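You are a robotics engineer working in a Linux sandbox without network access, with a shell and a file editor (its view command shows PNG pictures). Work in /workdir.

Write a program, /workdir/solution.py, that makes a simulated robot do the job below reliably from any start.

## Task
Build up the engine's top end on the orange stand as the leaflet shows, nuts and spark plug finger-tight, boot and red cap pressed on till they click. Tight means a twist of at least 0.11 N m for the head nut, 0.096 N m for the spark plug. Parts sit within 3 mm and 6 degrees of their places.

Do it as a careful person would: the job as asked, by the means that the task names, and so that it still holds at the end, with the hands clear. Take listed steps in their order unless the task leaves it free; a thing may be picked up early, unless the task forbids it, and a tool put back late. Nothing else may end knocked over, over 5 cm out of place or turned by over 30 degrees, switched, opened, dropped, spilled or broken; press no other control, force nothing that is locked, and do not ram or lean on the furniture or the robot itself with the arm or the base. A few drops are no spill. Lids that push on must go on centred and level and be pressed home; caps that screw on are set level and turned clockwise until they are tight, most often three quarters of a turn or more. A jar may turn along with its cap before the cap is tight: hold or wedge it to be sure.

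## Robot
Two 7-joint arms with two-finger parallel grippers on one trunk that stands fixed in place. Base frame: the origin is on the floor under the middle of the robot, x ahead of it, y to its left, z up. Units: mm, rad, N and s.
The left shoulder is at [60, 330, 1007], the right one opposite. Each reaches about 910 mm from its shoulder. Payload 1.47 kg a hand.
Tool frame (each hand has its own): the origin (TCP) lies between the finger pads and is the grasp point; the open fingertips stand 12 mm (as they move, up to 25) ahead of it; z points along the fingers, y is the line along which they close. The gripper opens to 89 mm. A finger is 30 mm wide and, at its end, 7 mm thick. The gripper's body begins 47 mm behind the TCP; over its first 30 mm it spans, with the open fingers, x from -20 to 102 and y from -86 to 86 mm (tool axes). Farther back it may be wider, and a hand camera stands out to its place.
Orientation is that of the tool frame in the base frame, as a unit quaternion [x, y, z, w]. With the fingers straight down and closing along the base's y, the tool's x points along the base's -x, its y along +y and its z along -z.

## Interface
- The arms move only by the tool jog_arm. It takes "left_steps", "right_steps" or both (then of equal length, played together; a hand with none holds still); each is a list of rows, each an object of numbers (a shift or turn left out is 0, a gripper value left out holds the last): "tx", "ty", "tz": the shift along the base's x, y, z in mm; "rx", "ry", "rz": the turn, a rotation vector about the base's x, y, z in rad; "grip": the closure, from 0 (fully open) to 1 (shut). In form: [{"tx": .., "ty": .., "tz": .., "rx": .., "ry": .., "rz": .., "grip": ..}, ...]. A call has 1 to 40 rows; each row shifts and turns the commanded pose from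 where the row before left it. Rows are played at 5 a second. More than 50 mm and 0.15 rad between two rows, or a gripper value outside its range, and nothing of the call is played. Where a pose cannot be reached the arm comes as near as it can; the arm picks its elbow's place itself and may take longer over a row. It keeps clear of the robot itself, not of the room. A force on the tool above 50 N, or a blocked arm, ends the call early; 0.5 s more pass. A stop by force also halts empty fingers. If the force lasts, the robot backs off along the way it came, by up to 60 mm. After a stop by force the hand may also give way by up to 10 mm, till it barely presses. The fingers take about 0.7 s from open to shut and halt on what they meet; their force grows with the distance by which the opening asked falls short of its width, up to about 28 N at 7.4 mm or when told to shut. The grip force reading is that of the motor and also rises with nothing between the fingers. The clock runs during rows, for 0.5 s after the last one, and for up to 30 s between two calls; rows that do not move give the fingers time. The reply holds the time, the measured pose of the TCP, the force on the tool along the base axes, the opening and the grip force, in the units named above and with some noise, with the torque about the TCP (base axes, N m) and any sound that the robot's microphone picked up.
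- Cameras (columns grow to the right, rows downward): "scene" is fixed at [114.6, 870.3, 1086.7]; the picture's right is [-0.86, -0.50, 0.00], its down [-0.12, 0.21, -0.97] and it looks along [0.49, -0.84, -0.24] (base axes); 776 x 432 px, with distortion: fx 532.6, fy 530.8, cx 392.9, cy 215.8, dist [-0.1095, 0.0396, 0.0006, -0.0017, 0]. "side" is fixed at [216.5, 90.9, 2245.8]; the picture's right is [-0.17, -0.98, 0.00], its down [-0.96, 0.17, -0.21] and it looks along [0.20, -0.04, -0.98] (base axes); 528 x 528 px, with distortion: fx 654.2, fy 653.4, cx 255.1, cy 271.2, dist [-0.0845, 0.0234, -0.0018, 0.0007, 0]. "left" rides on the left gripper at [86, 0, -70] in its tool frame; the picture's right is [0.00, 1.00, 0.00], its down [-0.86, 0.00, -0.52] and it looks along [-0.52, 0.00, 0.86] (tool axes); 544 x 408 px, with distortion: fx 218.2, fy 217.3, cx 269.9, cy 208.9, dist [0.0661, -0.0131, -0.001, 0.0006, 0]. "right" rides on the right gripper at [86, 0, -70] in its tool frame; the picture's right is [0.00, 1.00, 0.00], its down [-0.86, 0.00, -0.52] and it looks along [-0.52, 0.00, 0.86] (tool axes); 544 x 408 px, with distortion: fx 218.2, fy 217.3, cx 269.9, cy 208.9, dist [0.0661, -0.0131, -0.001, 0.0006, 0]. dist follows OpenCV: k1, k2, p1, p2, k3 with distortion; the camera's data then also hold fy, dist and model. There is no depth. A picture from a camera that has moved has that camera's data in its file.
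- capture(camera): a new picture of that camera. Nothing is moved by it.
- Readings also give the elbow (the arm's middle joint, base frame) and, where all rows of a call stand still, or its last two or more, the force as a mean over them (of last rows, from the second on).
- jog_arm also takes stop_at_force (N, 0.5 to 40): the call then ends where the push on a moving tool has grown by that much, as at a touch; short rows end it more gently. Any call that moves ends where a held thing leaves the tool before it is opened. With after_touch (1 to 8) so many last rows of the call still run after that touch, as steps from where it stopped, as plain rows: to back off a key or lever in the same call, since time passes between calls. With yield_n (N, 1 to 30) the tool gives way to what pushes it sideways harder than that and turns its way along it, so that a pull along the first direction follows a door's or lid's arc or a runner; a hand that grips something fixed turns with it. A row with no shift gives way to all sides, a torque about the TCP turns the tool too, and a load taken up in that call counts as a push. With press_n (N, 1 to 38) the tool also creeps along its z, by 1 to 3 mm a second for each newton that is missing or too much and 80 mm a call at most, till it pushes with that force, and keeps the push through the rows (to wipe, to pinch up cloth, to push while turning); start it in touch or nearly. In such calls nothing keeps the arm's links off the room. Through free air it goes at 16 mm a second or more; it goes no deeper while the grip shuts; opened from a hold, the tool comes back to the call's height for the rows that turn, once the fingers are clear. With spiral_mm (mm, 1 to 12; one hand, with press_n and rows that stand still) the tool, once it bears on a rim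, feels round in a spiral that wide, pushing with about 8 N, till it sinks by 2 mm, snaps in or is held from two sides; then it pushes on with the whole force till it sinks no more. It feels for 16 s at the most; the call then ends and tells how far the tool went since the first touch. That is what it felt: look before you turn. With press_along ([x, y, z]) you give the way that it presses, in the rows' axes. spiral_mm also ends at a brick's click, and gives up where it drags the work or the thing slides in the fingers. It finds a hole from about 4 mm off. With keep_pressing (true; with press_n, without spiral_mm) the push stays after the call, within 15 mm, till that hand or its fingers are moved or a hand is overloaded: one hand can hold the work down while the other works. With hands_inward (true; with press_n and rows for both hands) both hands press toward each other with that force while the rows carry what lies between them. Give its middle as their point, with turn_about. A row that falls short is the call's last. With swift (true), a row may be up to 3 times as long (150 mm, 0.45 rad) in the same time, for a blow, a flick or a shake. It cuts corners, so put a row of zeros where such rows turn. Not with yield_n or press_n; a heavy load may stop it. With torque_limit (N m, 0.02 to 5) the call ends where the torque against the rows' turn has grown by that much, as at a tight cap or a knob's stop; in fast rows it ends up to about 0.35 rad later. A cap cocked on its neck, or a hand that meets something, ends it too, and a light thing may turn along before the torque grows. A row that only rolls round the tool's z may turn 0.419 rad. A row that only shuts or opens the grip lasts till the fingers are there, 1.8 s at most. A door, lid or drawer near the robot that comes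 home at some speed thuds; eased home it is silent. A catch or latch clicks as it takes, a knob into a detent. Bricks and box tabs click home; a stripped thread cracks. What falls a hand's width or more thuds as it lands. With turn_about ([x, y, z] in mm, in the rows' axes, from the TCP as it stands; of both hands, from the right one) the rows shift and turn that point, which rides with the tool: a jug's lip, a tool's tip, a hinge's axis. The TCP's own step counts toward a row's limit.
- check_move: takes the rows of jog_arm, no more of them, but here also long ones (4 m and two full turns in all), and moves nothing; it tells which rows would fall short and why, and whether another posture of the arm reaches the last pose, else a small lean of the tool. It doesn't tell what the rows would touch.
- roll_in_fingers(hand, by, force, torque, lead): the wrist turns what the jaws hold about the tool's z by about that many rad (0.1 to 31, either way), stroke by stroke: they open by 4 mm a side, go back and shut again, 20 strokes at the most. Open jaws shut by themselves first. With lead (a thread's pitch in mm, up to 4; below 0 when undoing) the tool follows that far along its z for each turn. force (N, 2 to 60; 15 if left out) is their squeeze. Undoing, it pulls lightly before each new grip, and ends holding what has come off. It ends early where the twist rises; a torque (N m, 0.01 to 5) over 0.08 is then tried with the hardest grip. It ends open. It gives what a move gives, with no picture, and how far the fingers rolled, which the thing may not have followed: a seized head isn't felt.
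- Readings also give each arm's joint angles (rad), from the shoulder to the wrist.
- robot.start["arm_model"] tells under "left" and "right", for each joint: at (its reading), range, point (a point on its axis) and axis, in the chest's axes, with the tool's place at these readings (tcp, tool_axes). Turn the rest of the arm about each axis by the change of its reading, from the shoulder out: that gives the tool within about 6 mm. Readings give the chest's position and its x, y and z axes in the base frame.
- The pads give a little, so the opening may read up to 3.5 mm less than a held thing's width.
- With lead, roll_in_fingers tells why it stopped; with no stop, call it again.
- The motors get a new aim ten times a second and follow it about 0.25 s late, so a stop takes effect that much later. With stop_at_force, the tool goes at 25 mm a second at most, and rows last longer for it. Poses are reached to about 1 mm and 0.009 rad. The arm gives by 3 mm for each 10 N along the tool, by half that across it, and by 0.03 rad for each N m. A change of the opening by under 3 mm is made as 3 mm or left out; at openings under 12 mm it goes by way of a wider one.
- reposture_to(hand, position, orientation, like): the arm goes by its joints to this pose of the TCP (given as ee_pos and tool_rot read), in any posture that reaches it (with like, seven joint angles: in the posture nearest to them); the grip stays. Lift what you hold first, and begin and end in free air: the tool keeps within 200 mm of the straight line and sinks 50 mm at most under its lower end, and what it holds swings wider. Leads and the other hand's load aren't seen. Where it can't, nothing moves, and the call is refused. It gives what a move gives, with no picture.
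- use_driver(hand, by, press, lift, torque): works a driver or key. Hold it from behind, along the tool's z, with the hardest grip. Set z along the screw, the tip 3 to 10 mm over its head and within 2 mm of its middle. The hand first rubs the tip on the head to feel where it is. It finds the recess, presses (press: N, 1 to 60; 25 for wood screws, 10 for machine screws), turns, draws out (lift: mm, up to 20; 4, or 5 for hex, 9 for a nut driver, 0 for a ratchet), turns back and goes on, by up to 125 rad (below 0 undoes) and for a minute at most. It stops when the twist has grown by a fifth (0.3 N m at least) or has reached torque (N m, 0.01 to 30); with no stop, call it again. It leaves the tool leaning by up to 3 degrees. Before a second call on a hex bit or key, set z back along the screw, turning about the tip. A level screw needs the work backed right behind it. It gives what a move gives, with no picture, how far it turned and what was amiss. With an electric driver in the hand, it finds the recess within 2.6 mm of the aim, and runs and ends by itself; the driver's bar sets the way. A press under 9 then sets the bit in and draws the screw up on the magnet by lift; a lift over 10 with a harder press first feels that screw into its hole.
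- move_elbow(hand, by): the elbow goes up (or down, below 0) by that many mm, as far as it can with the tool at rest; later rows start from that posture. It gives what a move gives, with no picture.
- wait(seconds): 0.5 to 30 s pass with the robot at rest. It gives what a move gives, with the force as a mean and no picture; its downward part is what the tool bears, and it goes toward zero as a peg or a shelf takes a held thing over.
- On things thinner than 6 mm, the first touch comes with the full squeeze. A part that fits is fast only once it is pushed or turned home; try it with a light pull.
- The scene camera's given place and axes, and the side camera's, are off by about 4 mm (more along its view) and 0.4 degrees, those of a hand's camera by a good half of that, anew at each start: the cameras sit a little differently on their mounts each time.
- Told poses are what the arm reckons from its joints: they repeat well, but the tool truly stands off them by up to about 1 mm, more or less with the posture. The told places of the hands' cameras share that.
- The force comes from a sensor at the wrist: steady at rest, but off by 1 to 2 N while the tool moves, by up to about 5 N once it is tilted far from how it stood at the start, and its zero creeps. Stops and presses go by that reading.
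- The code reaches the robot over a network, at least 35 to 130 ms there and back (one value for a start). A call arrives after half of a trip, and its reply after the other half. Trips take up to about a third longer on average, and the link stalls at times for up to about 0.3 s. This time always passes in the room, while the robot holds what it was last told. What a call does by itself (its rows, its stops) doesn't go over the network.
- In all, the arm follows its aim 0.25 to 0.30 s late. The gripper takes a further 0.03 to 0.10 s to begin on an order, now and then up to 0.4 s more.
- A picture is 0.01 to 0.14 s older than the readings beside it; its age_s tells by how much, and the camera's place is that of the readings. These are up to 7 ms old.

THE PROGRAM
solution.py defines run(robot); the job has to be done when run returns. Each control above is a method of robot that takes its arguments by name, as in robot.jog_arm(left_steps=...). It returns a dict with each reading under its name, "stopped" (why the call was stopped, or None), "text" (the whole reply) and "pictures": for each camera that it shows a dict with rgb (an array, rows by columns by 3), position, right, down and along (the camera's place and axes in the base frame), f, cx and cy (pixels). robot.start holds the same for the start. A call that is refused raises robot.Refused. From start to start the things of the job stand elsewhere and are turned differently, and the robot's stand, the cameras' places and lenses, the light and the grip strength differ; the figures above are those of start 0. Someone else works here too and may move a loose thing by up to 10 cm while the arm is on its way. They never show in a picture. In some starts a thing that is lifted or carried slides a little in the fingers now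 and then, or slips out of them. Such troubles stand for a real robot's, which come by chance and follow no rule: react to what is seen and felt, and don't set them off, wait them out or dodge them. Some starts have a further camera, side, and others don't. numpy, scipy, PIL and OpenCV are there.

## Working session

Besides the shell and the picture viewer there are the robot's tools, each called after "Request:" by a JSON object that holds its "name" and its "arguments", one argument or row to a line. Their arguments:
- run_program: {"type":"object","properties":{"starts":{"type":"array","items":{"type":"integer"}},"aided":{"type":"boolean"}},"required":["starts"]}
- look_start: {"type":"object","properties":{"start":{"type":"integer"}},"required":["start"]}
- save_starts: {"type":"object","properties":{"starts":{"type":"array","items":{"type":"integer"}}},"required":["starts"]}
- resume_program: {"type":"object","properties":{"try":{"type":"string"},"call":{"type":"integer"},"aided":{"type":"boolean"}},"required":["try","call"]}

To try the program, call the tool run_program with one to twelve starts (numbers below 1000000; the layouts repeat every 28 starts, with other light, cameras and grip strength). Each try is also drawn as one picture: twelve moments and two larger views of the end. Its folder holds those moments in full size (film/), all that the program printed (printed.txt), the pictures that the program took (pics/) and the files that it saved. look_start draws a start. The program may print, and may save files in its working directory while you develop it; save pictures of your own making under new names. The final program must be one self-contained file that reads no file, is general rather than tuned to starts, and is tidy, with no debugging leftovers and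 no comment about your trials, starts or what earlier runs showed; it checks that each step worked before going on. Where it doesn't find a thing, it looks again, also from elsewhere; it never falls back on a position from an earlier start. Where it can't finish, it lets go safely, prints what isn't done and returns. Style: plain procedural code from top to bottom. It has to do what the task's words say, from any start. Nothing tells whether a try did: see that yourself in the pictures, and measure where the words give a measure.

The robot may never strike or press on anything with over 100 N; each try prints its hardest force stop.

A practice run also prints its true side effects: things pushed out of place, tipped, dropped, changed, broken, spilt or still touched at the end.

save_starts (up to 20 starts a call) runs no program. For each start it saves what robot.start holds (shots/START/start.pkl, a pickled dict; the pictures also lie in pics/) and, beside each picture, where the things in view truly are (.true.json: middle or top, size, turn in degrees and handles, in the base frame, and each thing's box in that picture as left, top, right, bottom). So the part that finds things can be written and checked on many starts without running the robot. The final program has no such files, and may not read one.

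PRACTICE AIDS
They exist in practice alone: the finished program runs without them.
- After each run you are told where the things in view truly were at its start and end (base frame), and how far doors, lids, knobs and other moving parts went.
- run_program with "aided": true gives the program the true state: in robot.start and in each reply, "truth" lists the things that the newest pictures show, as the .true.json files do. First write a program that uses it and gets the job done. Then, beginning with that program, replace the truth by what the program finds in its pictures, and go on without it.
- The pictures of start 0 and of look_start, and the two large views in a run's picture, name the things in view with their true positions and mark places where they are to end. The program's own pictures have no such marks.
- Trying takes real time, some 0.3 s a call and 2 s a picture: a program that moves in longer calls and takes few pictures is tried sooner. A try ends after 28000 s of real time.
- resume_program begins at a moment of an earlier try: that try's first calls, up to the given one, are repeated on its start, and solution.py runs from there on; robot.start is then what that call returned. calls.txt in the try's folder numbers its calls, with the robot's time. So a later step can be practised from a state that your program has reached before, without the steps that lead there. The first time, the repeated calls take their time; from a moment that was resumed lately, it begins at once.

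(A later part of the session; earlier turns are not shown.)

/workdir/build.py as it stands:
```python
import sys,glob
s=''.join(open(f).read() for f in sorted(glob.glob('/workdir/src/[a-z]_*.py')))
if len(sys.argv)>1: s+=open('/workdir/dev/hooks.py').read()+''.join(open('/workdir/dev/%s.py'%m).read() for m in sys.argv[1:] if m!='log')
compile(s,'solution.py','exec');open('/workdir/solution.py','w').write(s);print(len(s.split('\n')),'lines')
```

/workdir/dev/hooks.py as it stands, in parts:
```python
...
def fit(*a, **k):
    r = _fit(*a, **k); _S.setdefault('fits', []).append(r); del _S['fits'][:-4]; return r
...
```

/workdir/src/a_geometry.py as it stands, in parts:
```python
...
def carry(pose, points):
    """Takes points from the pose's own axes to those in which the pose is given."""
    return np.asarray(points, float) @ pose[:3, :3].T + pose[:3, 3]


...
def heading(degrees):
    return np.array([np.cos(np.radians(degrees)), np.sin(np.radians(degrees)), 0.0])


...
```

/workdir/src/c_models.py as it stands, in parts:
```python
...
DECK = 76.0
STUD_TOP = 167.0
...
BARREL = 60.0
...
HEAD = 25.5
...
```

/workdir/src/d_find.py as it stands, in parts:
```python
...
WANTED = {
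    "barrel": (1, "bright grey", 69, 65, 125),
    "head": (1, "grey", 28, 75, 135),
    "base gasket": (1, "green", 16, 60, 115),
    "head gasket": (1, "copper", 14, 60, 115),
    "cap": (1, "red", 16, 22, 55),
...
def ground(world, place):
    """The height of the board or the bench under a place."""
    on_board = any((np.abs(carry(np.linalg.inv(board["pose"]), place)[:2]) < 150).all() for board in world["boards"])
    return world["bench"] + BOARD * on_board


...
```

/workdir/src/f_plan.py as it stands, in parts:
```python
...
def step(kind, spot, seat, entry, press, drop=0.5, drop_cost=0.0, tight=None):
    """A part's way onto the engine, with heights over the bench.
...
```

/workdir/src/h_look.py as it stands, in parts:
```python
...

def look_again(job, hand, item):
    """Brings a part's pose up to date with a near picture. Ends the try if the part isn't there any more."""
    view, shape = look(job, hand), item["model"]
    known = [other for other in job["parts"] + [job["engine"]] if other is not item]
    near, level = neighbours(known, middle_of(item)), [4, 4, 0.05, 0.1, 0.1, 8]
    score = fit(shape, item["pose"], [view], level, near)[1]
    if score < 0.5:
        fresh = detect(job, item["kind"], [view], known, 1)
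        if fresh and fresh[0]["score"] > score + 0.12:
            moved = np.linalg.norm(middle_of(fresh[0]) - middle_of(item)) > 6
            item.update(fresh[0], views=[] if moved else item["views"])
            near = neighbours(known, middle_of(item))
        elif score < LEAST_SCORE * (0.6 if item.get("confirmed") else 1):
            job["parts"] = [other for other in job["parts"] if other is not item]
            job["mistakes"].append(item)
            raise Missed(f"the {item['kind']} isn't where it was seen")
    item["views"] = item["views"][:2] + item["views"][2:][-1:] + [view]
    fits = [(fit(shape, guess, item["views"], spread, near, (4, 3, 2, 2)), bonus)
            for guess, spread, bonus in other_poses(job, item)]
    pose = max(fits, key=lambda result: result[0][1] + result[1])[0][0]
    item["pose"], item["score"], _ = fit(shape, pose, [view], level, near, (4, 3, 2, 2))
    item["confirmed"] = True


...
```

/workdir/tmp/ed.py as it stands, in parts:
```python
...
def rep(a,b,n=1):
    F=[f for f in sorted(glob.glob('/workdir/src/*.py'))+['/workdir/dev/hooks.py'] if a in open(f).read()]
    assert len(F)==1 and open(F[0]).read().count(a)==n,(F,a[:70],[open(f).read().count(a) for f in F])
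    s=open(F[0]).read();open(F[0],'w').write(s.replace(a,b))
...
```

```bash
cd /workdir; cat src/i_steps.py; cat dev/hooks.py dev/upto.py dev/n.py dev/t_flush.py; cat tmp/lg tmp/ed.py
```

```text
# ---------------------------------------------------------------- handling the parts

def approach(job, plan, goal):
    """Brings the hand over a part, looking at it from nearer each time. Returns the plan as it then stands."""
    item, height = plan["item"], 60
    for _ in range(6):
        hand, pose, opening = plan["hand"], plan["pose"], plan["opening"]
        if height > 30:
            travel(job, hand, clear_over(job, hand, shifted(pose, UP * height), opening, 15), opening)
        else:
            above = shifted(pose, UP * height)
            move(job, hand, frame(np.r_[above[:2, 3], tool_pose(job, hand)[2, 3]], above[:3, :3]), 0.7)
            if feel_down(job, hand, tool_pose(job, hand)[2, 3] - above[2, 3], 5):
                move(job, hand, shifted(tool_pose(job, hand), UP * 20))
        look_again(job, hand, item)
        plan = best_plan(job, item, goal, [hand], pose) or best_plan(job, item, goal)
        if plan is None:
            raise Missed(f"the {item['kind']} can't be taken as it lies")
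        near = (plan["hand"] == hand and apart(plan["pose"][:3, :3], pose[:3, :3]) < 18
                and np.linalg.norm((plan["pose"] - pose)[:2, 3]) < 16)
        if near and height < 60:
            return plan
        height = 24 if near else 60
    raise Missed(f"the {item['kind']} can't be made out")


def pick(job, plan, goal):
    """Takes a part and lifts it."""
    plan = approach(job, plan, goal)
    hand, item, pose, width = plan["hand"], plan["item"], plan["pose"], plan["width"]
    way = unit(UP - pose[2, 1] * pose[:3, 1])
    if abs(opening_of(job, hand) - plan["opening"]) > 2:
        play(job, hand, [closure(plan["opening"])])
    settle(job, hand, shifted(pose, 22 * way), 0.5 if width > 80 else 0.9)
    touched = feel_down(job, hand, (tool_pose(job, hand) - pose)[:3, 3] @ way + 4 * plan["touching"], 4, way)
    if touched and height_of(job, hand) - pose[2, 3] > 3 + fingertip(opening_of(job, hand)) - fingertip(width):
        move(job, hand, shifted(pose, 40 * way), 0.4)
        raise Missed(f"the fingers met something beside the {item['kind']}")
    hold = frame((np.linalg.inv(tool_pose(job, hand)) @ pose)[:3, 3] * [1, 0, 1]) @ np.linalg.inv(pose) @ levelled(item)
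    asked = width - 5 if plan["touching"] else width - 7 if width > 80 else 0
    play(job, hand, [row(-2.5 * way), row()] * bool(touched and plan["touching"]) + [closure(asked)])
    if not max(asked + 2.5, width - 7) < opening_of(job, hand) < width + 3:
        play(job, hand, [closure(plan["opening"])] + [row(10 * way)] * 4)
        raise Missed(f"the fingers didn't get hold of the {item['kind']}")
    job["parts"] = [other for other in job["parts"] if other is not item]
    job["load"] = dict(thing(item["kind"], hold), hand=hand, width=width, asked=asked, rested=item["pose"])
    play(job, hand, [row(8 * way)] * 2 + [row(15 * UP)] * 2)


def release_pose(job, goal):
    """The tool's best pose for bringing its load to one of the goal's targets."""
    load = job["load"]
    pose = best_release(job, free_space(job, everything(job)), load["hand"], np.linalg.inv(load["pose"])[None],
                        np.array([load["width"]]), np.zeros(1), goal, slack=2)[2]
    if pose is None:
        raise Missed(f"the {load['kind']} can't be put down as it is held")
    return pose


def let_go(job, rise):
    """Opens the fingers a little and lifts them off the load. Returns where that was let go."""
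    load, job["load"] = job["load"], None
    hand = load["hand"]
    pose = tool_pose(job, hand) @ load["pose"]
    count = int(rise // 12) + 1
    play(job, hand, [closure(load["width"] + 7), row(), row(4 * UP)] + [row(rise / count * UP)] * count)
    return pose


def lay_down(job, goal=None):
    """Lays the load on a free place of a board."""
    load = job["load"]
    pose = release_pose(job, goal or goal_aside(job, dict(load, pose=load["rested"])))
    travel(job, load["hand"], shifted(pose, 25 * UP))
    feel_down(job, load["hand"], 26, 3)
    target = pose @ load["pose"]
    let_go(job, 35)
    job["parts"].append(dict(thing(load["kind"], target), views=[]))


def set_aside(job, item, onward=None):
    """Moves a part to where it is out of the way and easy to take."""
    plan, goal = plan_aside(job, item, onward)
    if plan is None:
        return False
    pick(job, plan, goal)
    lay_down(job, goal)
    return True


def line_up(job, task):
    """Brings the load just over its place, by sight. Returns the tool's pose at the seat and where to let go."""
    load, over = job["load"], UP * (task["entry"] + 8)
    hand, pose = load["hand"], release_pose(job, goal_of(job, task))
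    for attempt in range(3):
        travel(job, hand, shifted(pose, over))
        view = look(job, hand)
        sight_load(job, view)
        if (pose @ load["pose"])[2, 2] < 0 and task["kind"] != "dowel":
            raise Missed(f"the {task['kind']} is upside down")
        if not sight_engine(job, [view], task["seat"][:3, 3] + UP * task["entry"]) and attempt == 0:
            find_engine_again(job)
            pose = release_pose(job, goal_of(job, task))
            continue
        poses = alike(task["kind"], job["engine"]["pose"] @ task["seat"], 1) @ np.linalg.inv(load["pose"])
        before, pose = pose, poses[apart(poses[:, :3, :3], pose[:3, :3]).argmin()]
        if np.linalg.norm((pose - before)[:3, 3]) < 5 and apart(pose[:3, :3], before[:3, :3]) < 4:
            break
    settle(job, hand, shifted(pose, over - 2 * UP))
    space = free_space(job, everything(job))
    room = headroom(space, pose[None], min(load["width"] + 6, OPEN), load["width"], slack=2)[0][0]
    return pose, float(np.clip(-room, 0, task["drop"]))


def feel_round(job, hand, press):
    """Feels for the hole under the load and pushes it in. Returns the reply."""
    return call(job, "jog_arm", **{hand + "_steps": [row()] * 3}, press_n=press, spiral_mm=3, press_along=[0, 0, -1])


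def lower(job, task, seat_z, drop):
    """Lowers the load toward its seat, feeling round where it bears on a rim. Tells whether it got there."""
    hand, kind = job["load"]["hand"], task["kind"]
    loose = kind in ("dowel", "washer") or drop > 9
    level = seat_z + (drop if loose else min(drop, 3.5))
    for _ in range(8):
        before = height_of(job, hand)
        feel_down(job, hand, before - (level if loose else seat_z - 3), 2 if kind == "washer" else 4)
        if height_of(job, hand) < level + 2:
            return True
        if before - height_of(job, hand) < 1.5:
            before = height_of(job, hand)
            in_hole = task["press"] and feel_round(job, hand, task["press"])["stopped"]
            sunk = before - height_of(job, hand)
            if height_of(job, hand) < level + (4 if in_hole and sunk < 1 else 2):
                return True
            if sunk < 1:
                return False
    return False


def push_on(job, task, seat_z):
    """Pushes the held cap or boot onto its place. Tells whether it is on, clicked home or not."""
    hand = job["load"]["hand"]
    job["clicked"] = False
    feel_down(job, hand, height_of(job, hand) - seat_z - 1, 4)
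    for press in (task["press"], 35):
        if not job["clicked"]:
            feel_round(job, hand, press)
    return job["clicked"] or height_of(job, hand) < seat_z + 5


def press_home(job, task):
    """Presses the cap or the boot with the shut fingers till it clicks."""
    hand = job["turner"]
    top = carry(job["engine"]["pose"] @ task["seat"], UP * 2 * MODELS[task["kind"]]["middle"][2])
    pose = frame(top + UP * (fingertip(4) + 15), turn("z", bearing(top - job["shoulders"][hand])) @ DOWN)
    travel(job, hand, pose, 4)
    feel_down(job, hand, 17, 4)
    play(job, hand, [row()] * 8, press_n=35)
    move(job, hand, shifted(pose, 10 * UP), 0.4)
    if not job["clicked"]:
        print(f"the {task['kind']} was pressed, but no click was heard")


def put(job, task):
    """Brings the load into its place on the engine and lets go of it."""
    hand = job["load"]["hand"]
    for _ in range(3):
        pose, drop = line_up(job, task)
        if push_on(job, task, pose[2, 3]) if task["kind"] in CLICKING else lower(job, task, pose[2, 3], drop):
            let_go(job, min(pose[2, 3] + task["entry"] + 35 - height_of(job, hand), 70))
            return hand
        now = tool_pose(job, hand)
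        move(job, hand, shifted(now, UP * (pose[2, 3] + task["entry"] + 8 - now[2, 3])), 0.3)
    raise Missed(f"the {task['kind']} doesn't go into its place")


def check_seat(job, hand, task, seat):
    """Looks whether a part sits at a seat (a pose in the engine's frame); else it is a loose part again."""
    kind, engine, views, found = task["kind"], job["engine"], [], None
    shape = with_part(engine["model"], kind, seat)
    for roll in (None, -60, 60):
        if roll is not None:
            place = (engine["pose"] @ seat)[:3, 3]
            over = frame(place, turn("z", bearing(place - job["shoulders"][hand]) + roll) @ DOWN)
            over[2, 3] = job["bench"] + max(STUD_TOP, seat[2, 3] + 2 * MODELS[kind]["middle"][2]) + 35
            travel(job, hand, clear_over(job, hand, over, opening_of(job, hand), 15))
        view = look(job, hand)
        sight_engine(job, [view], seat[:3, 3], shape)
        views.append(in_frame(view, engine["pose"]))
        found = seen_at(job, kind, seat, views)
        if found and np.linalg.norm((found["pose"] - seat)[:3, 3]) < 2.5 and found["pose"][2, 2] > 0.994:
            return
        if found and kind == "washer" and np.linalg.norm((found["pose"] - seat)[:2, 3]) < 3:
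            return  # it is round its stud, and the nut takes it down
    if found:
        job["parts"].append(dict(found, pose=engine["pose"] @ found["pose"], views=[]))
    raise Missed(f"the {kind} isn't seen in its place")


def stroke(job, hand, opening):
    """Takes a new grip and turns clockwise. Returns the angle (rad) and the twist (N m); None if nothing is there."""
    back = 2.65 - (1 if hand == "left" else -1) * job["now"][hand + "_joint angles"][6]
    count = int(abs(back) // 0.415) + 1
    play(job, hand, [closure(opening)] + [row(spin=UP * back / count)] * count + [row(), closure(0)])
    if opening_of(job, hand) < 9:
        return None
    start, twists = job["now"][hand + "_joint angles"][6], [0.0]
    if play(job, hand, [row(spin=UP * -0.415)] * 13, torque_limit=0.12):
        for count in (3, 1, 1, 1, 1):
            play(job, hand, [row(spin=UP * -0.05)] * count)
            twists.append(job["now"][hand + "_moment"][2])
            if twists[-1] > 0.18:
                break
    return abs(job["now"][hand + "_joint angles"][6] - start), max(twists)


def screw_down(job, task):
    """Turns a nut or the plug clockwise with the fingers, stroke by stroke, until it is tight."""
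    kind, hand, engine = task["kind"], job["turner"], job["engine"]
    opening, tips = 23 if kind == "nut" else 27, job["bench"] + HEAD_FOOT + HEAD + 4.2
    top = task["seat"] @ frame(UP * (2 * MODELS[kind]["middle"][2] + 6 + fingertip(opening)))
    rotation = turn("z", bearing((engine["pose"] @ top)[:3, 3] - job["shoulders"][hand]) + 40) @ DOWN
    for _ in range(3):
        hover = frame((engine["pose"] @ top)[:3, 3], rotation)
        travel(job, hand, hover, opening)
        if not sight_engine(job, [look(job, hand)], task["seat"][:3, 3], with_part(engine["model"], kind, task["seat"])):
            find_engine_again(job)
        elif np.linalg.norm((engine["pose"] @ top - hover)[:3, 3]) < 6:
            break
    hover = frame((engine["pose"] @ top)[:3, 3], rotation)
    settle(job, hand, hover)
    feel_down(job, hand, height_of(job, hand) - fingertip(opening) - tips, 4)
    turned, twisted = 0.0, 0.0
    while turned < 65 and twisted < 0.14 and height_of(job, hand) < tips + fingertip(opening) + 5:
        result = stroke(job, hand, opening)
        if result is None:
            break
        turned, twisted = turned + max(result[0], 2), result[1]
    count = int((hover[2, 3] - tips - 20) // 10) + 1
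    play(job, hand, [closure(opening), row()] + [row(10 * UP)] * count)
    if twisted < 0.14:
        check_seat(job, hand, task, task["seat"])
        job["parts"].append(dict(thing(kind, engine["pose"] @ task["seat"]), views=[]))
        raise Missed(f"the {kind} doesn't take the thread")
    if turned < 25:
        check_seat(job, hand, task, task["tight"])


def choose(job, task):
    """The plan for the easiest of the parts that a step could use, or None."""
    goal, plans = goal_of(job, task), []
    for item in sorted((item for item in job["parts"] if item["kind"] == task["kind"]), key=lambda item: -item["score"]):
        plans += [plan for plan in [best_plan(job, item, goal)] if plan]
        if plans and plans[-1]["cost"] < 3:
            break
    return min(plans, key=lambda plan: plan["cost"], default=None)


def make_room(job, task):
    """Does something about parts that can't be fitted as they lie. False if there is nothing to be done.

    It lays one of them aside, or else looks at one from near, or else lays a neighbour aside.
    """
    stuck = [item for item in job["parts"] if item["kind"] == task["kind"]]
    if any(set_aside(job, item, goal_of(job, task)) for item in stuck):
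        return True
    for item in stuck:
        if not item.get("reviewed"):
            item["reviewed"] = True
            hand = min(HANDS, key=lambda hand: np.linalg.norm(job["shoulders"][hand] - middle_of(item)))
            stand_over(job, hand, middle_of(item) + (-25, 0, 150))
            look_again(job, hand, item)
            return True
    return any(set_aside(job, other) for item in stuck for other in neighbours(job["parts"], middle_of(item), 75)
               if other["kind"] not in (item["kind"], "washer"))


def do_step(job, task):
    """Fits one part, trying again where a try goes wrong."""
    for attempt in range(15):
        try:
            if job["load"]:
                lay_down(job)
            if attempt in (6, 11) or not any(item["kind"] == task["kind"] for item in job["parts"]):
                search(job)
            if not any(item["kind"] == task["kind"] for item in job["parts"]):
                raise Failed(f"no {task['kind']} can be found")
            plan = choose(job, task)
            if plan is None:
                if not make_room(job, task):
                    search(job)
                continue
            pick(job, plan, goal_of(job, task))
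            hand = put(job, task)
            if task["kind"] in CLICKING and not job["clicked"]:
                hand = job["turner"]
                press_home(job, task)
            if task["kind"] in ("nut", "plug"):
                screw_down(job, task)
            else:
                check_seat(job, hand, task, task["seat"])
            job["engine"]["model"] = with_part(job["engine"]["model"], task["kind"], task["tight"])
            return
        except Missed as reason:
            print(f"{reason}; trying again")
    raise Failed(f"the {task['kind']} couldn't be fitted")


def slide_stand(job, shift):
    """Draws the stand nearer by the engine's piston."""
    engine, options = job["engine"], []
    for hand, angle, (lean, z) in itertools.product(HANDS, range(0, 360, 90), ((0, 118), (10, 120), (20, 130))):
        pose = engine["pose"] @ frame(UP * z, turn("z", angle) @ turn("y", -lean) @ DOWN)
        options.append((awkwardness(job, hand, pose[None], 198 - z)[0] + lean / 15, hand, pose, 198 - z))
    _, hand, pose, over = min(options, key=lambda option: option[0])
    travel(job, hand, shifted(pose, UP * over), 62)
    before = engine["pose"]
    if not sight_engine(job, [look(job, hand)], (0, 0, 117)):
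        find_engine_again(job)
        return
    pose = engine["pose"] @ np.linalg.inv(before) @ pose
    settle(job, hand, shifted(pose, UP * over))
    feel_down(job, hand, over, 6)
    play(job, hand, [closure(0)])
    start = tool_pose(job, hand)
    if start[2, 3] < pose[2, 3] + 6 and 42 < opening_of(job, hand) < 52:
        move(job, hand, shifted(start, shift + 4 * unit(shift)), 0.2)
        engine["pose"] = shifted(engine["pose"], (tool_pose(job, hand) - start)[:3, 3] * LEVEL)
        move(job, hand, shifted(tool_pose(job, hand), -3 * unit(shift)))
    play(job, hand, [closure(62), row()] + [row(UP * over / 6)] * 6)
    sight_engine(job, [look(job, hand)])


def bring_in_reach(job):
    """Makes sure that one hand can stand straight over every stud, as it must to turn the nuts."""
    for _ in range(6):
        job["turner"], shift = best_slide(job)
        if np.linalg.norm(shift) < 8:
            return
        way = swept_plate(job["engine"], shift)
        in_way = [item for item in job["parts"] if highest_within(free_space(job, [item]), way) > job["bench"] + 1]
        try:
            if not in_way:
                slide_stand(job, shift)
            elif not set_aside(job, in_way[0]):
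                return
        except Missed as reason:
            print(f"{reason}; trying again")


def finish(job):
    """Lays down what is still held and takes both hands clear."""
    try:
        if job["load"]:
            lay_down(job)
        for hand in HANDS:
            park(job, hand)
    except (Missed, job["robot"].Refused) as reason:
        print(f"the hands can't be taken clear: {reason}")


def run(robot):
    chest = np.array(robot.start["chest position"], float)
    job = {"robot": robot, "now": dict(robot.start), "load": None, "clicked": False, "cameras": {}, "to do": list(STEPS),
           "shoulders": {"left": chest + (60, 330, 0), "right": chest + (60, -330, 0)},
           "banned": {hand: [] for hand in HANDS}, "mistakes": [],
           "offsets": np.array([(60, 60, 40), (-50, -70, 60), (0, 110, 90)]),
           "bench": chest[2] - 267, "low": np.array([0.0, -700.0]), "high": np.array([1000.0, 700.0]),
           "engine": None, "boards": [], "clutter": [], "parts": []}
    try:
        survey(job)
        bring_in_reach(job)
        while job["to do"]:
            do_step(job, job["to do"][0])
            print(f"fitted: {job['to do'].pop(0)['kind']}")
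    except (Failed, Missed, robot.Refused) as reason:
        print(f"stopped: {reason}")
        print("not done: " + ", ".join(task["kind"] for task in job["to do"]))
    finish(job)

# ======== DEV ========
import pickle as _pk, time as _time, traceback as _tb
np.set_printoptions(precision=1, suppress=True, linewidth=220)
_LOG = open('log.txt', 'a', buffering=1); _S = {'n': 0, 'depth': 0, 'looks': 0, 'truth': {}, 'T0': _time.time()}
_NAMES = {'barrel': 'cylinder barrel', 'head': 'cylinder head', 'nut': 'head nut', 'washer': 'copper washer', 'dowel': 'hollow dowel', 'plug': 'spark plug', 'boot': 'plug boot', 'cap': 'filler cap', 'engine': 'crankcase'}
def _log(*a): print(' ' * _S['depth'], *a, file=_LOG)
_print = print
def print(*a, **k):
    if not k: _print('##', *a, file=_LOG)
    if k or not a[0].startswith('fitted'): _print(*a, **k)
def _slim(x):
    if isinstance(x, dict): return {k: _slim(v) for k, v in x.items() if k not in ('robot', 'pictures', 'views', 'arm_model', 'shades')} if 'solids' not in x else x
    if isinstance(x, list): return [_slim(v) for v in x]
    return x
def _true(kind, place):
    c = [t for t in _S['truth'].get('now', []) if t['name'] == _NAMES.get(kind, kind)]
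    if not c: return ''
    t = min(c, key=lambda t: np.linalg.norm(t['centre'] - place)); return 'T%s y%d t%d' % (np.array(t['centre']), t['yaw'], t['tilt'])
def _pose(p): return '%s az%.1f tilt%.1f' % (p[:3, 3], bearing(p[:3, 2] if abs(p[2, 2]) < .8 else p[:3, 0]), np.degrees(np.arccos(np.clip(p[2, 2], -1, 1))))
_call = call
def call(job, control, **a):
    r = _call(job, control, **a); _S['job'] = job
    if 'truth' in r: _S['truth']['now'] = r['truth']
    h = a.get('hand') or a.get('camera') or ('left' if 'left_steps' in a else 'right'); n = job['now']
    if control != 'capture':
        x = ' | '.join(l for l in r['text'].split('\n') if not l.startswith(('left_', 'right_', 'time', 'chest', 'left joints', 'right joints', 'truth'))).split('; the commanded')[0]
        p = tool_pose(job, h)
        _log('.%.0f %s %s%d' % (n['time'], h[0], control[0], len(a.get(h + '_steps', ''))), p[:3, 3], 'ln%.0f tw%.0f' % (np.degrees(np.arccos(np.clip(-p[2, 2], -1, 1))), twist(job['shoulders'][h], p)), 'F', n[h + '_ft_force'], 'Mz', n[h + '_moment'][2], 'op', n[h + '_opening'], 'J', np.array(n[h + '_joint angles'][4:]), x.replace('the force on the tool changed by as much as was asked', 'FORCE')[:200])
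    return r
_snapshot = snapshot
def snapshot(job, hand):
    s = _snapshot(job, hand); _S['looks'] += 1
    st = _tb.extract_stack(); why = [f.name for f in st if f.name in ('sweep', 'find_stand', 'look_again', 'line_up', 'check_seat', 'slide_stand', 'screw_down')]
    pic = dict(s['picture'], rgb=cv2.imencode('.png', s['picture']['rgb'])[1])
    _pk.dump(dict(shot=dict(s, picture=pic), job=_slim(job), why=why, truth=_S['truth'].get('now'), item=_slim(_S.get('item'))), open('look%03d.pkl' % _S['looks'], 'wb'))
    _log('look', _S['looks'], why[-1:])
    return s
def _wrap(name, before=None, after=None):
    f = globals()[name]
    def g(*a, **k):
        if before: before(*a, **k)
        _S['depth'] += 1
        try: r = f(*a, **k)
        finally: _S['depth'] -= 1
        if after: after(r, *a, **k)
        return r
    globals()[name] = g
_fit = fit
def fit(*a, **k):
    r = _fit(*a, **k); _S.setdefault('fits', []).append(r); del _S['fits'][:-4]; return r
def _parts(job):
    for it in job['parts']: _log('  ', it['kind'], '%.2f' % it['score'], middle_of(it), _pose(it['pose']).split('] ')[1])
_wrap('survey', None, lambda r, job: (_log('SURVEY', _pose(job['engine']['pose']), job['now']['time']), _parts(job), _pk.dump(_slim(job), open('world.pkl', 'wb'))))
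_wrap('search', lambda job, v=(): _log('search', {k: lacking(job, k) for k in WANTED if lacking(job, k)}))
_wrap('do_step', lambda job, t: (_log('STEP', len(STEPS) - len(job['to do']), t['kind'], 't', job['now']['time'], 'real %.0f' % (_time.time() - _S['T0'])), _pk.dump(_slim(job), open('step%02d.pkl' % (len(STEPS) - len(job['to do'])), 'wb'))))
_wrap('look_again', lambda job, h, it: (_S.update(item=it), _S.update(was=middle_of(it))), lambda r, job, h, it: _log('again', it['kind'], '%.2f' % it['score'], middle_of(it), _pose(it['pose']).split('] ')[1], 'd', middle_of(it) - _S['was'], _true(it['kind'], middle_of(it))))
_wrap('best_plan', None, lambda r, job, it, *a: _log('plan', it['kind'], r and '%s c%.1f %s op%.0f w%.0f' % (r['hand'], r['cost'], r['pose'][:3, 3], r['opening'], r['width'])))
_wrap('sight_load', lambda job, v: _S.update(was=job['load']['pose']), lambda r, job, v: _log('load', '/'.join('%.2f' % f[1] for f in _S['fits'][-3:]), 'd', carry(job['load']['pose'], job['load']['model']['middle']) - carry(_S['was'], job['load']['model']['middle']), 'a%.1f' % apart(job['load']['pose'][:3, :3], _S['was'][:3, :3]), carry(tool_pose(job, job['load']['hand']) @ job['load']['pose'], job['load']['model']['middle']), _true(job['load']['kind'], tool_pose(job, job['load']['hand'])[:3, 3])))
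_wrap('sight_engine', None, lambda r, job, *a: _log('engine %.2f' % _S['fits'][-1][1], _pose(job['engine']['pose']), 'raw', _pose(_S['fits'][-1][0])))
_wrap('seen_at', None, lambda r, job, k, seat, v: _log('seen', k, ['%.2f/%.2f' % f[1:] for f in _S['fits'][-2:]], r and '%s %s' % ((r['pose'] - seat)[:3, 3], _pose(r['pose']).split('] ')[1]), _true(k, (job['engine']['pose'] @ seat)[:3, 3])))
_wrap('lower', lambda job, t, z, d: _log('lower to %.1f drop %.1f' % (z, d)), lambda r, *a: _log('lowered', r))
_wrap('push_on', lambda job, t, z: _log('lower to %.1f' % z), lambda r, *a: _log('lowered', r))
_wrap('falls_short', None, lambda r, job, h, p: r and _log('SHORT', job['robot'].check_move(**{h + '_steps': rows_along(p, 3.0)[:40]})['text'][:230], _pose(p[-1])))
_wrap('feel_board', None, lambda r, job: _log('board error %.1f' % r, job['bench']))
_wrap('stroke', None, lambda r, *a: _log('stroke', r and np.array(r) * [1, 100]))
for _n in ('untangle', 'make_room', 'set_aside', 'slide_stand', 'screw_down', 'lay_down', 'press_home'): _wrap(_n, lambda *a, _n=_n: _log(_n.upper()))
_do = do_step
def do_step(job, task):
    if len(STEPS) - len(job['to do']) >= UPTO: raise Failed('partial test')
    _do(job, task)
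def finish(job): pass
UPTO=5
def bring_in_reach(job):
    for kind in ('washer', 'base gasket', 'head gasket'):
        item = next(i for i in job['parts'] if i['kind'] == kind)
        for k in range(4 if kind == 'washer' else 3):
            try:
                places = free_places(job, everything(job, item), 55 if 'gask' in kind else 15, 45)
                goal = {"targets": np.array([frame(p, turn('z', a)) for p in places for a in range(0, 360, 30)]), "entry": 30, "drop": 4.0, "drop cost": 0.3}
                plan = best_plan(job, item, goal)
                if not plan: print('no plan', kind); break
                pick(job, plan, goal); w = job['load']['width']; lay_down(job, goal)
                item = job['parts'][-1]; print('moved', kind, w)
            except Missed as e: print(kind, e)
    raise Failed('test')
def finish(job): pass
#!/bin/bash
# lg RUN [from-pattern] [to-pattern]: compact log
sed -n "/${2:-SURVEY}/,/${3:-ZZZZ}/p" /workdir/runs/$1/log.txt | awk '/^ *lower to/{L=1} /^ *lowered/{L=0} /^ *look [0-9]/{k=$2;next} /^    [a-z ]+ [01]\.[0-9][0-9] \[/{next} /^ *\.[0-9]/{if(!L && $0!~/stopped|heard/)next} /^ *plan/{if($0!~/None/)next} /^ *engine/{if($2>0.55)next} /^ *(again|load|seen)/{$1="#"k" "$1} {print}' | sed -E 's/ J \[[^]]*\]//; s/ +/ /g; s/stopped in row ([0-9]+) \((left|right) hand\)/@\1/; s/the (left|right) tool went since the first touch:/went/; s/it sank and bears again, or is held from two sides/SANK/; s/\[ /[/g; s/ \]/]/g' | cut -c1-${W:-170}
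import glob
def rep(a,b,n=1):
    F=[f for f in sorted(glob.glob('/workdir/src/*.py'))+['/workdir/dev/hooks.py'] if a in open(f).read()]
    assert len(F)==1 and open(F[0]).read().count(a)==n,(F,a[:70],[open(f).read().count(a) for f in F])
    s=open(F[0]).read();open(F[0],'w').write(s.replace(a,b))
def fn(name,new):
    "replace a whole top-level function"
    import re
    for f in sorted(glob.glob('/workdir/src/*.py')):
        s=open(f).read();m=re.search(r'^def %s\(.*?(?=\n\n\n\S|\n\n# ---|\n*\Z)'%name,s,re.S|re.M)
        if m:
            open(f,'w').write(s[:m.start()]+new.strip('\n')+s[m.end():] if new.strip() else s[:m.start()]+s[m.end():].lstrip('\n'));return
    raise KeyError(name)
```

```bash
cd /workdir/tmp; cat > e9.py <<'EOF'
from ed import *
rep('''    pose = max(fits, key=lambda result: result[0][1] + result[1])[0][0]
    item["pose"], item["score"], _ = fit(shape, pose, [view], level, near, (4, 3, 2, 2))''',
'''    pose = max(fits, key=lambda result: result[0][1] + result[1] - sunken(job, shape, result[0][0]))[0][0]
    item["pose"], item["score"], _ = fit(shape, pose, [view], level, near, (4, 3, 2, 2))''')
rep('''def look_again(job, hand, item):''','''def sunken(job, shape, pose):
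    """Whether the middle of a part at this pose would be inside the board or the bench."""
    middle = carry(pose, shape["middle"])
    return middle[2] < min(ground(job, middle + 2 * heading(way)) for way in range(0, 360, 90)) + 0.3


def look_again(job, hand, item):''')
EOF
python e9.py
cat > /workdir/dev/t_plug.py <<'EOF'
BARREL_TOP = DECK + BARREL
HEAD_FOOT = BARREL_TOP
STEPS = [step("barrel", (0, 0), DECK, STUD_TOP, 8), step("head", (0, 0), HEAD_FOOT, STUD_TOP, 8),
         step("plug", (0, 0), HEAD_FOOT + 20.2, HEAD_FOOT + HEAD, 4, tight=HEAD_FOOT + 14.7),
         step("boot", (0, 0), HEAD_FOOT + 45.7, HEAD_FOOT + 74.7, 25)]
_ALL = {k: v[0] for k, v in WANTED.items()}
def lacking(job, kind):
    n = sum(t["kind"] == kind for t in job["to do"]) if kind in ('barrel', 'head', 'plug', 'boot') else _ALL[kind]
    return n - sum(item["kind"] == kind for item in job["parts"])
EOF
cd /workdir; python build.py t_plug
```

```text
2039 lines
```

Request:
{"name": "run_program", "arguments": {
  "starts": [29,41,47,34],
  "aided": true
}}

```text
start 29: the program ran to its end; ended at 529 s after 267 calls; force stops 0; side effects: none; picture: runs/022_start29/film.png
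truly, at the start (base frame, mm): crankcase middle [722.0, 20.0, 823.0], turned -93.0 degrees; base gasket middle [740.0, 363.0, 757.0], turned -16.0 degrees; cylinder barrel middle [762.0, 216.0, 779.0], turned -90.0 degrees; hollow dowel middle [666.0, 451.0, 748.0], turned -157.0 degrees; hollow dowel middle [617.0, 270.0, 757.0], turned 41.0 degrees; hollow dowel middle [543.0, 190.0, 757.0], turned -106.0 degrees; hollow dowel middle [608.0, 87.0, 748.0], turned 27.0 degrees; head gasket middle [773.0, -363.0, 754.0], turned -42.0 degrees; cylinder head middle [746.0, -193.0, 762.0], turned 102.0 degrees; copper washer middle [663.0, -132.0, 758.0], turned -91.0 degrees; copper washer middle [662.0, -192.0, 758.0], turned -91.0 degrees; copper washer middle [662.0, -252.0, 758.0], turned -91.0 degrees; copper washer middle [661.0, -312.0, 758.0], turned -91.0 degrees; head nut middle [533.0, 15.0, 746.0], turned 96.0 degrees; head nut middle [574.0, -162.0, 755.0], turned -141.0 degrees; head nut middle [657.0, -422.0, 746.0], turned 11.0 degrees
truly, at the end (base frame, mm): crankcase middle [626.0, 51.0, 823.0], turned -94.0 degrees; base gasket middle [740.0, 363.0, 757.0], turned -16.0 degrees; cylinder barrel middle [640.0, 44.0, 846.0], turned -94.0 degrees; hollow dowel middle [666.0, 451.0, 748.0], turned -157.0 degrees; hollow dowel middle [617.0, 270.0, 757.0], turned 41.0 degrees; hollow dowel middle [543.0, 190.0, 757.0], turned -106.0 degrees; hollow dowel middle [570.0, 370.0, 757.0], turned 56.0 degrees; head gasket middle [773.0, -363.0, 754.0], turned -42.0 degrees; cylinder head middle [640.0, 50.0, 889.0], turned 86.0 degrees; copper washer middle [663.0, -132.0, 758.0], turned -91.0 degrees; copper washer middle [662.0, -192.0, 758.0],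 turned -91.0 degrees; copper washer middle [662.0, -252.0, 758.0], turned -91.0 degrees; copper washer middle [661.0, -312.0, 758.0], turned -91.0 degrees; head nut middle [626.0, -283.0, 755.0], turned 90.0 degrees; head nut middle [574.0, -162.0, 755.0], turned -141.0 degrees; head nut middle [657.0, -422.0, 746.0], turned 11.0 degrees
the boot can't be taken as it lies; trying again
the boot doesn't go into its place; trying again

start 41: the program ran to its end; ended at 360 s after 224 calls; force stops 0; side effects: none; picture: runs/022_start41/film.png
truly, at the start (base frame, mm): crankcase middle [592.0, 34.0, 823.0], turned -87.0 degrees; base gasket middle [593.0, 393.0, 755.0], turned -107.0 degrees; cylinder barrel middle [613.0, 198.0, 779.0], turned -37.0 degrees; hollow dowel middle [460.0, 222.0, 757.0], turned -21.0 degrees; hollow dowel middle [609.0, 300.0, 757.0], turned -156.0 degrees; hollow dowel middle [521.0, 226.0, 757.0], turned -72.0 degrees; hollow dowel middle [514.0, 150.0, 757.0], turned -37.0 degrees; head gasket middle [650.0, -308.0, 758.0], turned -19.0 degrees; cylinder head middle [601.0, -194.0, 762.0], turned 3.0 degrees; copper washer middle [493.0, -140.0, 758.0], turned -86.0 degrees; copper washer middle [498.0, -200.0, 758.0], turned -86.0 degrees; copper washer middle [503.0, -260.0, 758.0], turned -86.0 degrees; copper washer middle [507.0, -320.0, 758.0], turned -86.0 degrees; head nut middle [515.0, -70.0, 746.0], turned 63.0 degrees; head nut middle [371.0, -256.0, 746.0], turned 9.0 degrees; head nut middle [421.0, -226.0, 755.0], turned 21.0 degrees
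truly, at the end (base frame, mm): crankcase middle [592.0, 34.0, 823.0], turned -87.0 degrees; base gasket middle [593.0, 393.0, 755.0], turned -107.0 degrees; cylinder barrel middle [609.0, 29.0, 846.0], turned -87.0 degrees; hollow dowel middle [460.0, 222.0, 757.0], turned -21.0 degrees; hollow dowel middle [609.0, 300.0, 757.0], turned -156.0 degrees; hollow dowel middle [521.0, 226.0, 757.0], turned -72.0 degrees; hollow dowel middle [514.0, 150.0, 757.0], turned -37.0 degrees; head gasket middle [650.0, -308.0, 758.0], turned -19.0 degrees; cylinder head middle [607.0, 36.0, 889.0], turned 93.0 degrees; copper washer middle [494.0, -140.0, 758.0], turned -86.0 degrees; copper washer middle [498.0, -200.0, 758.0], turned -86.0 degrees; copper washer middle [503.0, -260.0, 758.0], turned -86.0 degrees; copper washer middle [507.0, -320.0, 758.0], turned -86.0 degrees; head nut middle [515.0, -70.0, 746.0], turned 63.0 degrees; head nut middle [371.0, -256.0, 746.0], turned 9.0 degrees; head nut middle [421.0, -226.0, 755.0], turned 21.0 degrees
the plug isn't where it was seen; trying again

start 47: the program ran to its end; ended at 317 s after 178 calls; force stops 0; side effects: none; picture: runs/022_start47/film.png
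truly, at the start (base frame, mm): crankcase middle [717.0, 127.0, 823.0], turned -78.0 degrees; base gasket middle [641.0, 459.0, 756.0], turned -70.0 degrees; cylinder barrel middle [682.0, 329.0, 779.0], turned -93.0 degrees; hollow dowel middle [536.0, 554.0, 746.0], turned -180.0 degrees; hollow dowel middle [572.0, 551.0, 746.0], turned -174.0 degrees; hollow dowel middle [632.0, 551.0, 748.0], turned 156.0 degrees; hollow dowel middle [483.0, 530.0, 748.0], turned 154.0 degrees; head gasket middle [680.0, -186.0, 755.0], turned 20.0 degrees; cylinder head middle [712.0, -62.0, 762.0], turned -90.0 degrees; copper washer middle [605.0, -32.0, 758.0], turned -90.0 degrees; copper washer middle [605.0, -92.0, 758.0], turned -90.0 degrees; copper washer middle [605.0, -152.0, 758.0], turned -90.0 degrees; copper washer middle [605.0, -212.0, 758.0], turned -90.0 degrees; head nut middle [504.0, 100.0, 746.0], turned 124.0 degrees; head nut middle [505.0, -140.0, 755.0], turned 132.0 degrees; head nut middle [752.0, -294.0, 746.0], turned 92.0 degrees
truly, at the end (base frame, mm): crankcase middle [663.0, 136.0, 823.0], turned -78.0 degrees; base gasket middle [641.0, 459.0, 756.0], turned -70.0 degrees; cylinder barrel middle [679.0, 134.0, 846.0], turned -79.0 degrees; hollow dowel middle [536.0, 554.0, 746.0], turned -180.0 degrees; hollow dowel middle [572.0, 551.0, 746.0], turned -174.0 degrees; hollow dowel middle [632.0, 551.0, 748.0], turned 156.0 degrees; hollow dowel middle [483.0, 530.0, 748.0], turned 154.0 degrees; head gasket middle [680.0, -186.0, 755.0], turned 20.0 degrees; cylinder head middle [677.0, 139.0, 889.0], turned -78.0 degrees; copper washer middle [605.0, -32.0, 758.0], turned -90.0 degrees; copper washer middle [605.0, -92.0, 758.0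], turned -90.0 degrees; copper washer middle [605.0, -152.0, 758.0], turned -90.0 degrees; copper washer middle [605.0, -212.0, 758.0], turned -90.0 degrees; head nut middle [504.0, 100.0, 746.0], turned 124.0 degrees; head nut middle [505.0, -140.0, 755.0], turned 132.0 degrees; head nut middle [752.0, -294.0, 746.0], turned 92.0 degrees

start 34: the program ran to its end; ended at 243 s after 179 calls; force stops 0; side effects: none; picture: runs/022_start34/film.png
truly, at the start (base frame, mm): crankcase middle [597.0, 112.0, 823.0], turned -88.0 degrees; base gasket middle [531.0, 510.0, 755.0], turned -173.0 degrees; cylinder barrel middle [581.0, 371.0, 779.0], turned -60.0 degrees; hollow dowel middle [587.0, 254.0, 748.0], turned 85.0 degrees; hollow dowel middle [429.0, 471.0, 757.0], turned 146.0 degrees; hollow dowel middle [390.0, 523.0, 757.0], turned 0.0 degrees; hollow dowel middle [406.0, 271.0, 757.0], turned 14.0 degrees; head gasket middle [581.0, -275.0, 752.0], turned -42.0 degrees; cylinder head middle [595.0, -99.0, 762.0], turned 27.0 degrees; copper washer middle [505.0, -32.0, 758.0], turned -90.0 degrees; copper washer middle [505.0, -92.0, 758.0], turned -90.0 degrees; copper washer middle [505.0, -152.0, 758.0], turned -90.0 degrees; copper washer middle [505.0, -212.0, 758.0], turned -90.0 degrees; head nut middle [389.0, 129.0, 746.0], turned 73.0 degrees; head nut middle [378.0, -43.0, 746.0], turned -21.0 degrees; head nut middle [415.0, -257.0, 755.0], turned 107.0 degrees
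truly, at the end (base frame, mm): crankcase middle [597.0, 112.0, 823.0], turned -88.0 degrees; base gasket middle [531.0, 510.0, 755.0], turned -173.0 degrees; cylinder barrel middle [612.0, 107.0, 846.0], turned -87.0 degrees; hollow dowel middle [587.0, 254.0, 748.0], turned 85.0 degrees; hollow dowel middle [429.0, 471.0, 757.0], turned 146.0 degrees; hollow dowel middle [390.0, 523.0, 757.0], turned 0.0 degrees; hollow dowel middle [406.0, 271.0, 757.0], turned 14.0 degrees; head gasket middle [581.0, -275.0, 752.0], turned -42.0 degrees; cylinder head middle [561.0, -55.0, 762.0], turned -147.0 degrees; copper washer middle [505.0, -32.0, 758.0], turned -84.0 degrees; copper washer middle [505.0, -92.0, 758.0], turned -90.0 degrees; copper washer middle [505.0, -152.0, 758.0], turned -90.0 degrees; copper washer middle [505.0, -212.0, 758.0], turned -90.0 degrees; head nut middle [389.0, 129.0, 746.0], turned 73.0 degrees; head nut middle [378.0, -43.0, 746.0], turned -21.0 degrees; head nut middle [415.0, -257.0, 755.0], turned 107.0 degrees
the head slipped out of the fingers; trying again
stopped: no head can be found
not done: head, plug, boot
```

```bash
cd /workdir; tmp/lg 022_start29 "STEP 2"; echo ======; tmp/lg 022_start41 "STEP 2"
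```

```text
 STEP 2 plug t 199.8 real 317
#26 again plug 0.67 [626.5 398.9 757.2] az-29.1 tilt90.0 d [-0.6 0.4 -0.1]
#27 again plug 0.72 [626.2 398.7 757.5] az-29.2 tilt86.5 d [-0.3 -0.2 0.3]
#28 load 0.48/0.38/0.32 d [1.9 -0.1 -0.1] a1.2 [642. 50.9 942.]
 engine 0.52 [640.9 50.4 740.1] az-94.1 tilt0.0 raw [640.9 50.4 740.2] az-94.1 tilt0.0
 lower to 924.4 drop 0.0
 .223 l j4 [625.3 56. 925.3] ln88 tw7 F [0.1, 0.0, 1.2] Mz 0.1 op 18.4 @4: FORCE
 lowered True
 SCREW_DOWN
 stroke [5.1 0.]
 stroke [5.1 0.]
 stroke [5.1 0.]
 stroke [5.1 0.]
 stroke [5.1 0.]
 stroke [5.1 0.]
 stroke [5.1 0.]
 .300 l j13 [640.8 50.6 930.2] ln0 tw97 F [0.1, -0.5, -0.1] Mz -0.15 op 16.0 @5: the torque grew by the amount asked
 stroke [1.2 30.]
## fitted: plug
 STEP 3 boot t 303.9 real 531
#30 again boot 0.83 [796.1 133.1 755.3] az-98.5 tilt111.9 d [-0.1 -0.4 -1.]
#31 again boot 0.75 [796.2 133.4 754.9] az-97.1 tilt117.1 d [0.1 0.2 -0.4]
 plan boot None
 plan boot None
## the boot can't be taken as it lies; trying again
 plan boot None
 MAKE_ROOM
 SET_ASIDE
 LAY_DOWN
 .336 l j7 [609.7 402.8 780.] ln31 tw-41 F [0.3, 0.5, 0.7] Mz 0.0 op 13.6 @7: FORCE
#34 again boot 0.94 [607.5 410.2 758.9] az-29.4 tilt90.0 d [-0.5 -0.8 -0.]
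#35 again boot 0.95 [607.4 410.4 758.9] az-29.0 tilt90.0 d [-0.1 0.2 0.]
#36 load 0.40/0.26/0.13 d [-0.1 0. -0.] a0.4 [640.6 50.6 981.7]
 engine 0.00 [640.9 50.5 740.1] az-93.7 tilt0.0 raw [640.9 50.5 740.1] az-93.7 tilt0.0
#38 load 0.44/0.43/0.14 d [-0.1 -0. -0.] a0.8 [641.1 47.8 981.8]
 engine 0.00 [641.7 49.2 740.1] az-95.0 tilt0.0 raw [641.7 49.2 740.1] az-95.0 tilt0.0
 lower to 948.2
 .378 l j9 [626.8 53.1 977.4] ln88 tw6 F [-0.1, 0.0, 0.8] Mz 0.09 op 19.5 left hand out of reach, approached as far as the arm can: row 3 (row 3: joint 2, 5 at its end (1
 .391 l j3 [626.9 52. 969.6] ln88 tw7 F [0.0, 0.1, 0.5] Mz 0.08 op 19.5 left hand out of reach, approached as far as the arm can: row 3 (row 3: joint 2, 5 at its end (1 i
 .404 l j3 [625.9 51.6 968.7] ln88 tw7 F [0.2, -0.1, 0.5] Mz 0.1 op 19.5 left hand out of reach, approached as far as the arm can: row 1, 2, 3 (row 1: joint 2, 5 at its e
 lowered False
#39 load 0.51/0.51/0.19 d [0.2 -0.1 0.2] a0.6 [641.2 48.2 980.6]
 lower to 948.2
 .412 l j9 [625.7 52.9 969.2] ln88 tw6 F [0.0, -0.1, 0.9] Mz 0.11 op 19.5 left hand out of reach, approached as far as the arm can: row 5 (row 5: joint 2, 5 at its end (1
 .425 l j3 [625.8 52.6 961.8] ln87 tw6 F [0.1, 0.1, 0.7] Mz 0.09 op 19.5 left hand out of reach, approached as far as the arm can: row 3 (row 3: joint 2, 5 at its end (1 
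 .438 l j3 [626.1 52.7 960.1] ln87 tw6 F [0.6, 2.6, 0.9] Mz 0.09 op 19.5 left hand out of reach, approached as far as the arm can: row 1, 2, 3 (row 1: joint 2, 5 at its e
 lowered False
#40 load 0.47/0.47/0.12 d [0.1 0.1 0.1] a0.2 [641.8 49.6 981.4]
 lower to 948.1
 .447 l j9 [626.3 53.3 965.8] ln87 tw6 F [-0.1, 0.0, 0.7] Mz 0.1 op 19.5 left hand out of reach, approached as far as the arm can: row 6 (row 6: joint 2, 5 at its end (1 
 .459 l j3 [626. 52.8 957.6] ln87 tw6 F [0.0, 0.3, 0.9] Mz 0.07 op 19.5 left hand out of reach, approached as far as the arm can: row 3 (row 3: joint 2, 5 at its end (1 i
 .472 l j3 [626.1 52.5 957.5] ln87 tw6 F [0.8, 2.6, 1.0] Mz 0.1 op 19.5 left hand out of reach, approached as far as the arm can: row 1, 2, 3 (row 1: joint 2, 5 at its en
 lowered False
## the boot doesn't go into its place; trying again
 LAY_DOWN
 .480 l j7 [612.2 412.7 775.1] ln2 tw22 F [0.4, 0.3, 0.6] Mz -0.01 op 19.5 @7: FORCE
#41 again boot 0.94 [608.2 410.5 758.9] az30.4 tilt90.0 d [0.2 -0.5 -0.]
#42 again boot 0.91 [608.5 410.8 758.9] az30.2 tilt90.0 d [0.2 0.3 -0.]
#43 load 0.73/0.74/0.13 d [-0. -0.1 0.] a0.4 [642.2 48.8 980.9]
 engine 0.54 [641.5 48.2 740.1] az-94.0 tilt0.0 raw [641.5 48.2 740.1] az-94.0 tilt0.0
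 lower to 948.3
 .502 l j9 [627.5 56.7 966.9] ln90 tw-8 F [-0.1, -0.3, 0.9] Mz 0.12 op 19.5 @7: FORCE
 .504 l j5 [627.4 56.9 950.8] ln90 tw-8 F [-0.7, 0.2, 3.4] Mz 0.09 op 19.5 
 .512 l j3 [625.4 57.9 948.4] ln92 tw-7 F [1.0, -0.8, 1.6] Mz 0.09 op 19.5 went [-1.9, 0.9, -1.9] | heard: snap | @3: SANK
 lowered True
#44 seen boot ['0.88/0.92', '0.53/1.00'] [-0.1 -0.5 -0.3] az0.0 tilt1.0
## fitted: boot
 UNTANGLE
======
 STEP 2 plug t 137.6 real 246
## the plug isn't where it was seen; trying again
 search {'plug': 1}
 plan plug None
 MAKE_ROOM
 SET_ASIDE
 LAY_DOWN
 .207 l j7 [549.7 -136.1 780.1] ln35 tw-106 F [0.3, -0.2, 0.3] Mz 0.04 op 17.9 @7: FORCE
#34 again plug 0.82 [558.2 -129.6 757.] az29.3 tilt87.2 d [-0.8 0.4 -0.2]
#35 again plug 0.67 [558.4 -129.4 757.7] az29.4 tilt86.3 d [0.3 0.1 0.8]
#36 load 0.35/0.35/0.28 d [-0.1 -0. -0.] a0.8 [608.9 36.3 939.1]
 engine 0.45 [607.5 35.9 740.2] az-86.3 tilt0.0 raw [607.5 35.9 740.3] az-86.3 tilt0.0
 lower to 921.0 drop 0.0
 .235 r j4 [595.7 22.2 920.3] ln86 tw15 F [-1.0, -0.2, -2.1] Mz -0.08 op 18.3 @4: FORCE
 lowered True
 SCREW_DOWN
 stroke [5.1 0.]
 stroke [5.1 0.]
 stroke [5.1 0.]
 stroke [5.1 0.]
 stroke [5.1 0.]
 stroke [5.1 0.]
 .304 l j13 [608.2 37.2 929.1] ln0 tw177 F [-0.9, -2.2, -0.3] Mz -0.15 op 16.0 @13: the torque grew by the amount asked
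 stroke [5.3 31.]
## fitted: plug
 STEP 3 boot t 309.2 real 536
 SHORT left hand would fall short: row 1, 2, 3, 4 (row 1: joint 7 at its end (1 is at the shoulder); short by 11.0 mm and 0.052 rad; another posture of the arm reaches th
 SHORT left hand would fall short: row 2, 3, 4 (row 2: joint 7 at its end (1 is at the shoulder); short by 70.0 mm and 0.227 rad; another posture of the arm reaches the l
 SHORT left hand would fall short: row 3, 4 (row 3: joint 2, 7 at its end (1 is at the shoulder); short by 75.0 mm and 0.332 rad; another posture of the arm reaches the l
 UNTANGLE
#38 again boot 0.97 [462.1 287.4 759.] az61.7 tilt90.0 d [-0.1 0.2 2.9]
#39 again boot 0.90 [462.3 287.1 759.] az61.5 tilt90.0 d [0.1 -0.3 0.]
#40 load 0.56/0.54/0.10 d [-0.1 -0.1 -0.1] a0.6 [608.9 36.6 981.8]
 engine 0.35 [607.1 36.3 740.2] az-87.1 tilt0.0 raw [607.1 36.3 740.2] az-87.1 tilt0.0
 lower to 948.9
 .343 l j9 [592.9 43.7 950.] ln89 tw1 F [0.4, -0.1, -0.8] Mz -0.03 op 19.5 
 .351 l j3 [591. 44.2 947.5] ln93 tw2 F [-0.2, 0.5, 0.1] Mz -0.08 op 19.5 went [-1.8, 0.6, -1.9] | heard: snap | @3: SANK
 lowered True
#41 seen boot ['0.79/1.00', '0.50/1.00'] [0.5 -0.4 -0.4] az-0.1 tilt0.6
## fitted: boot
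```

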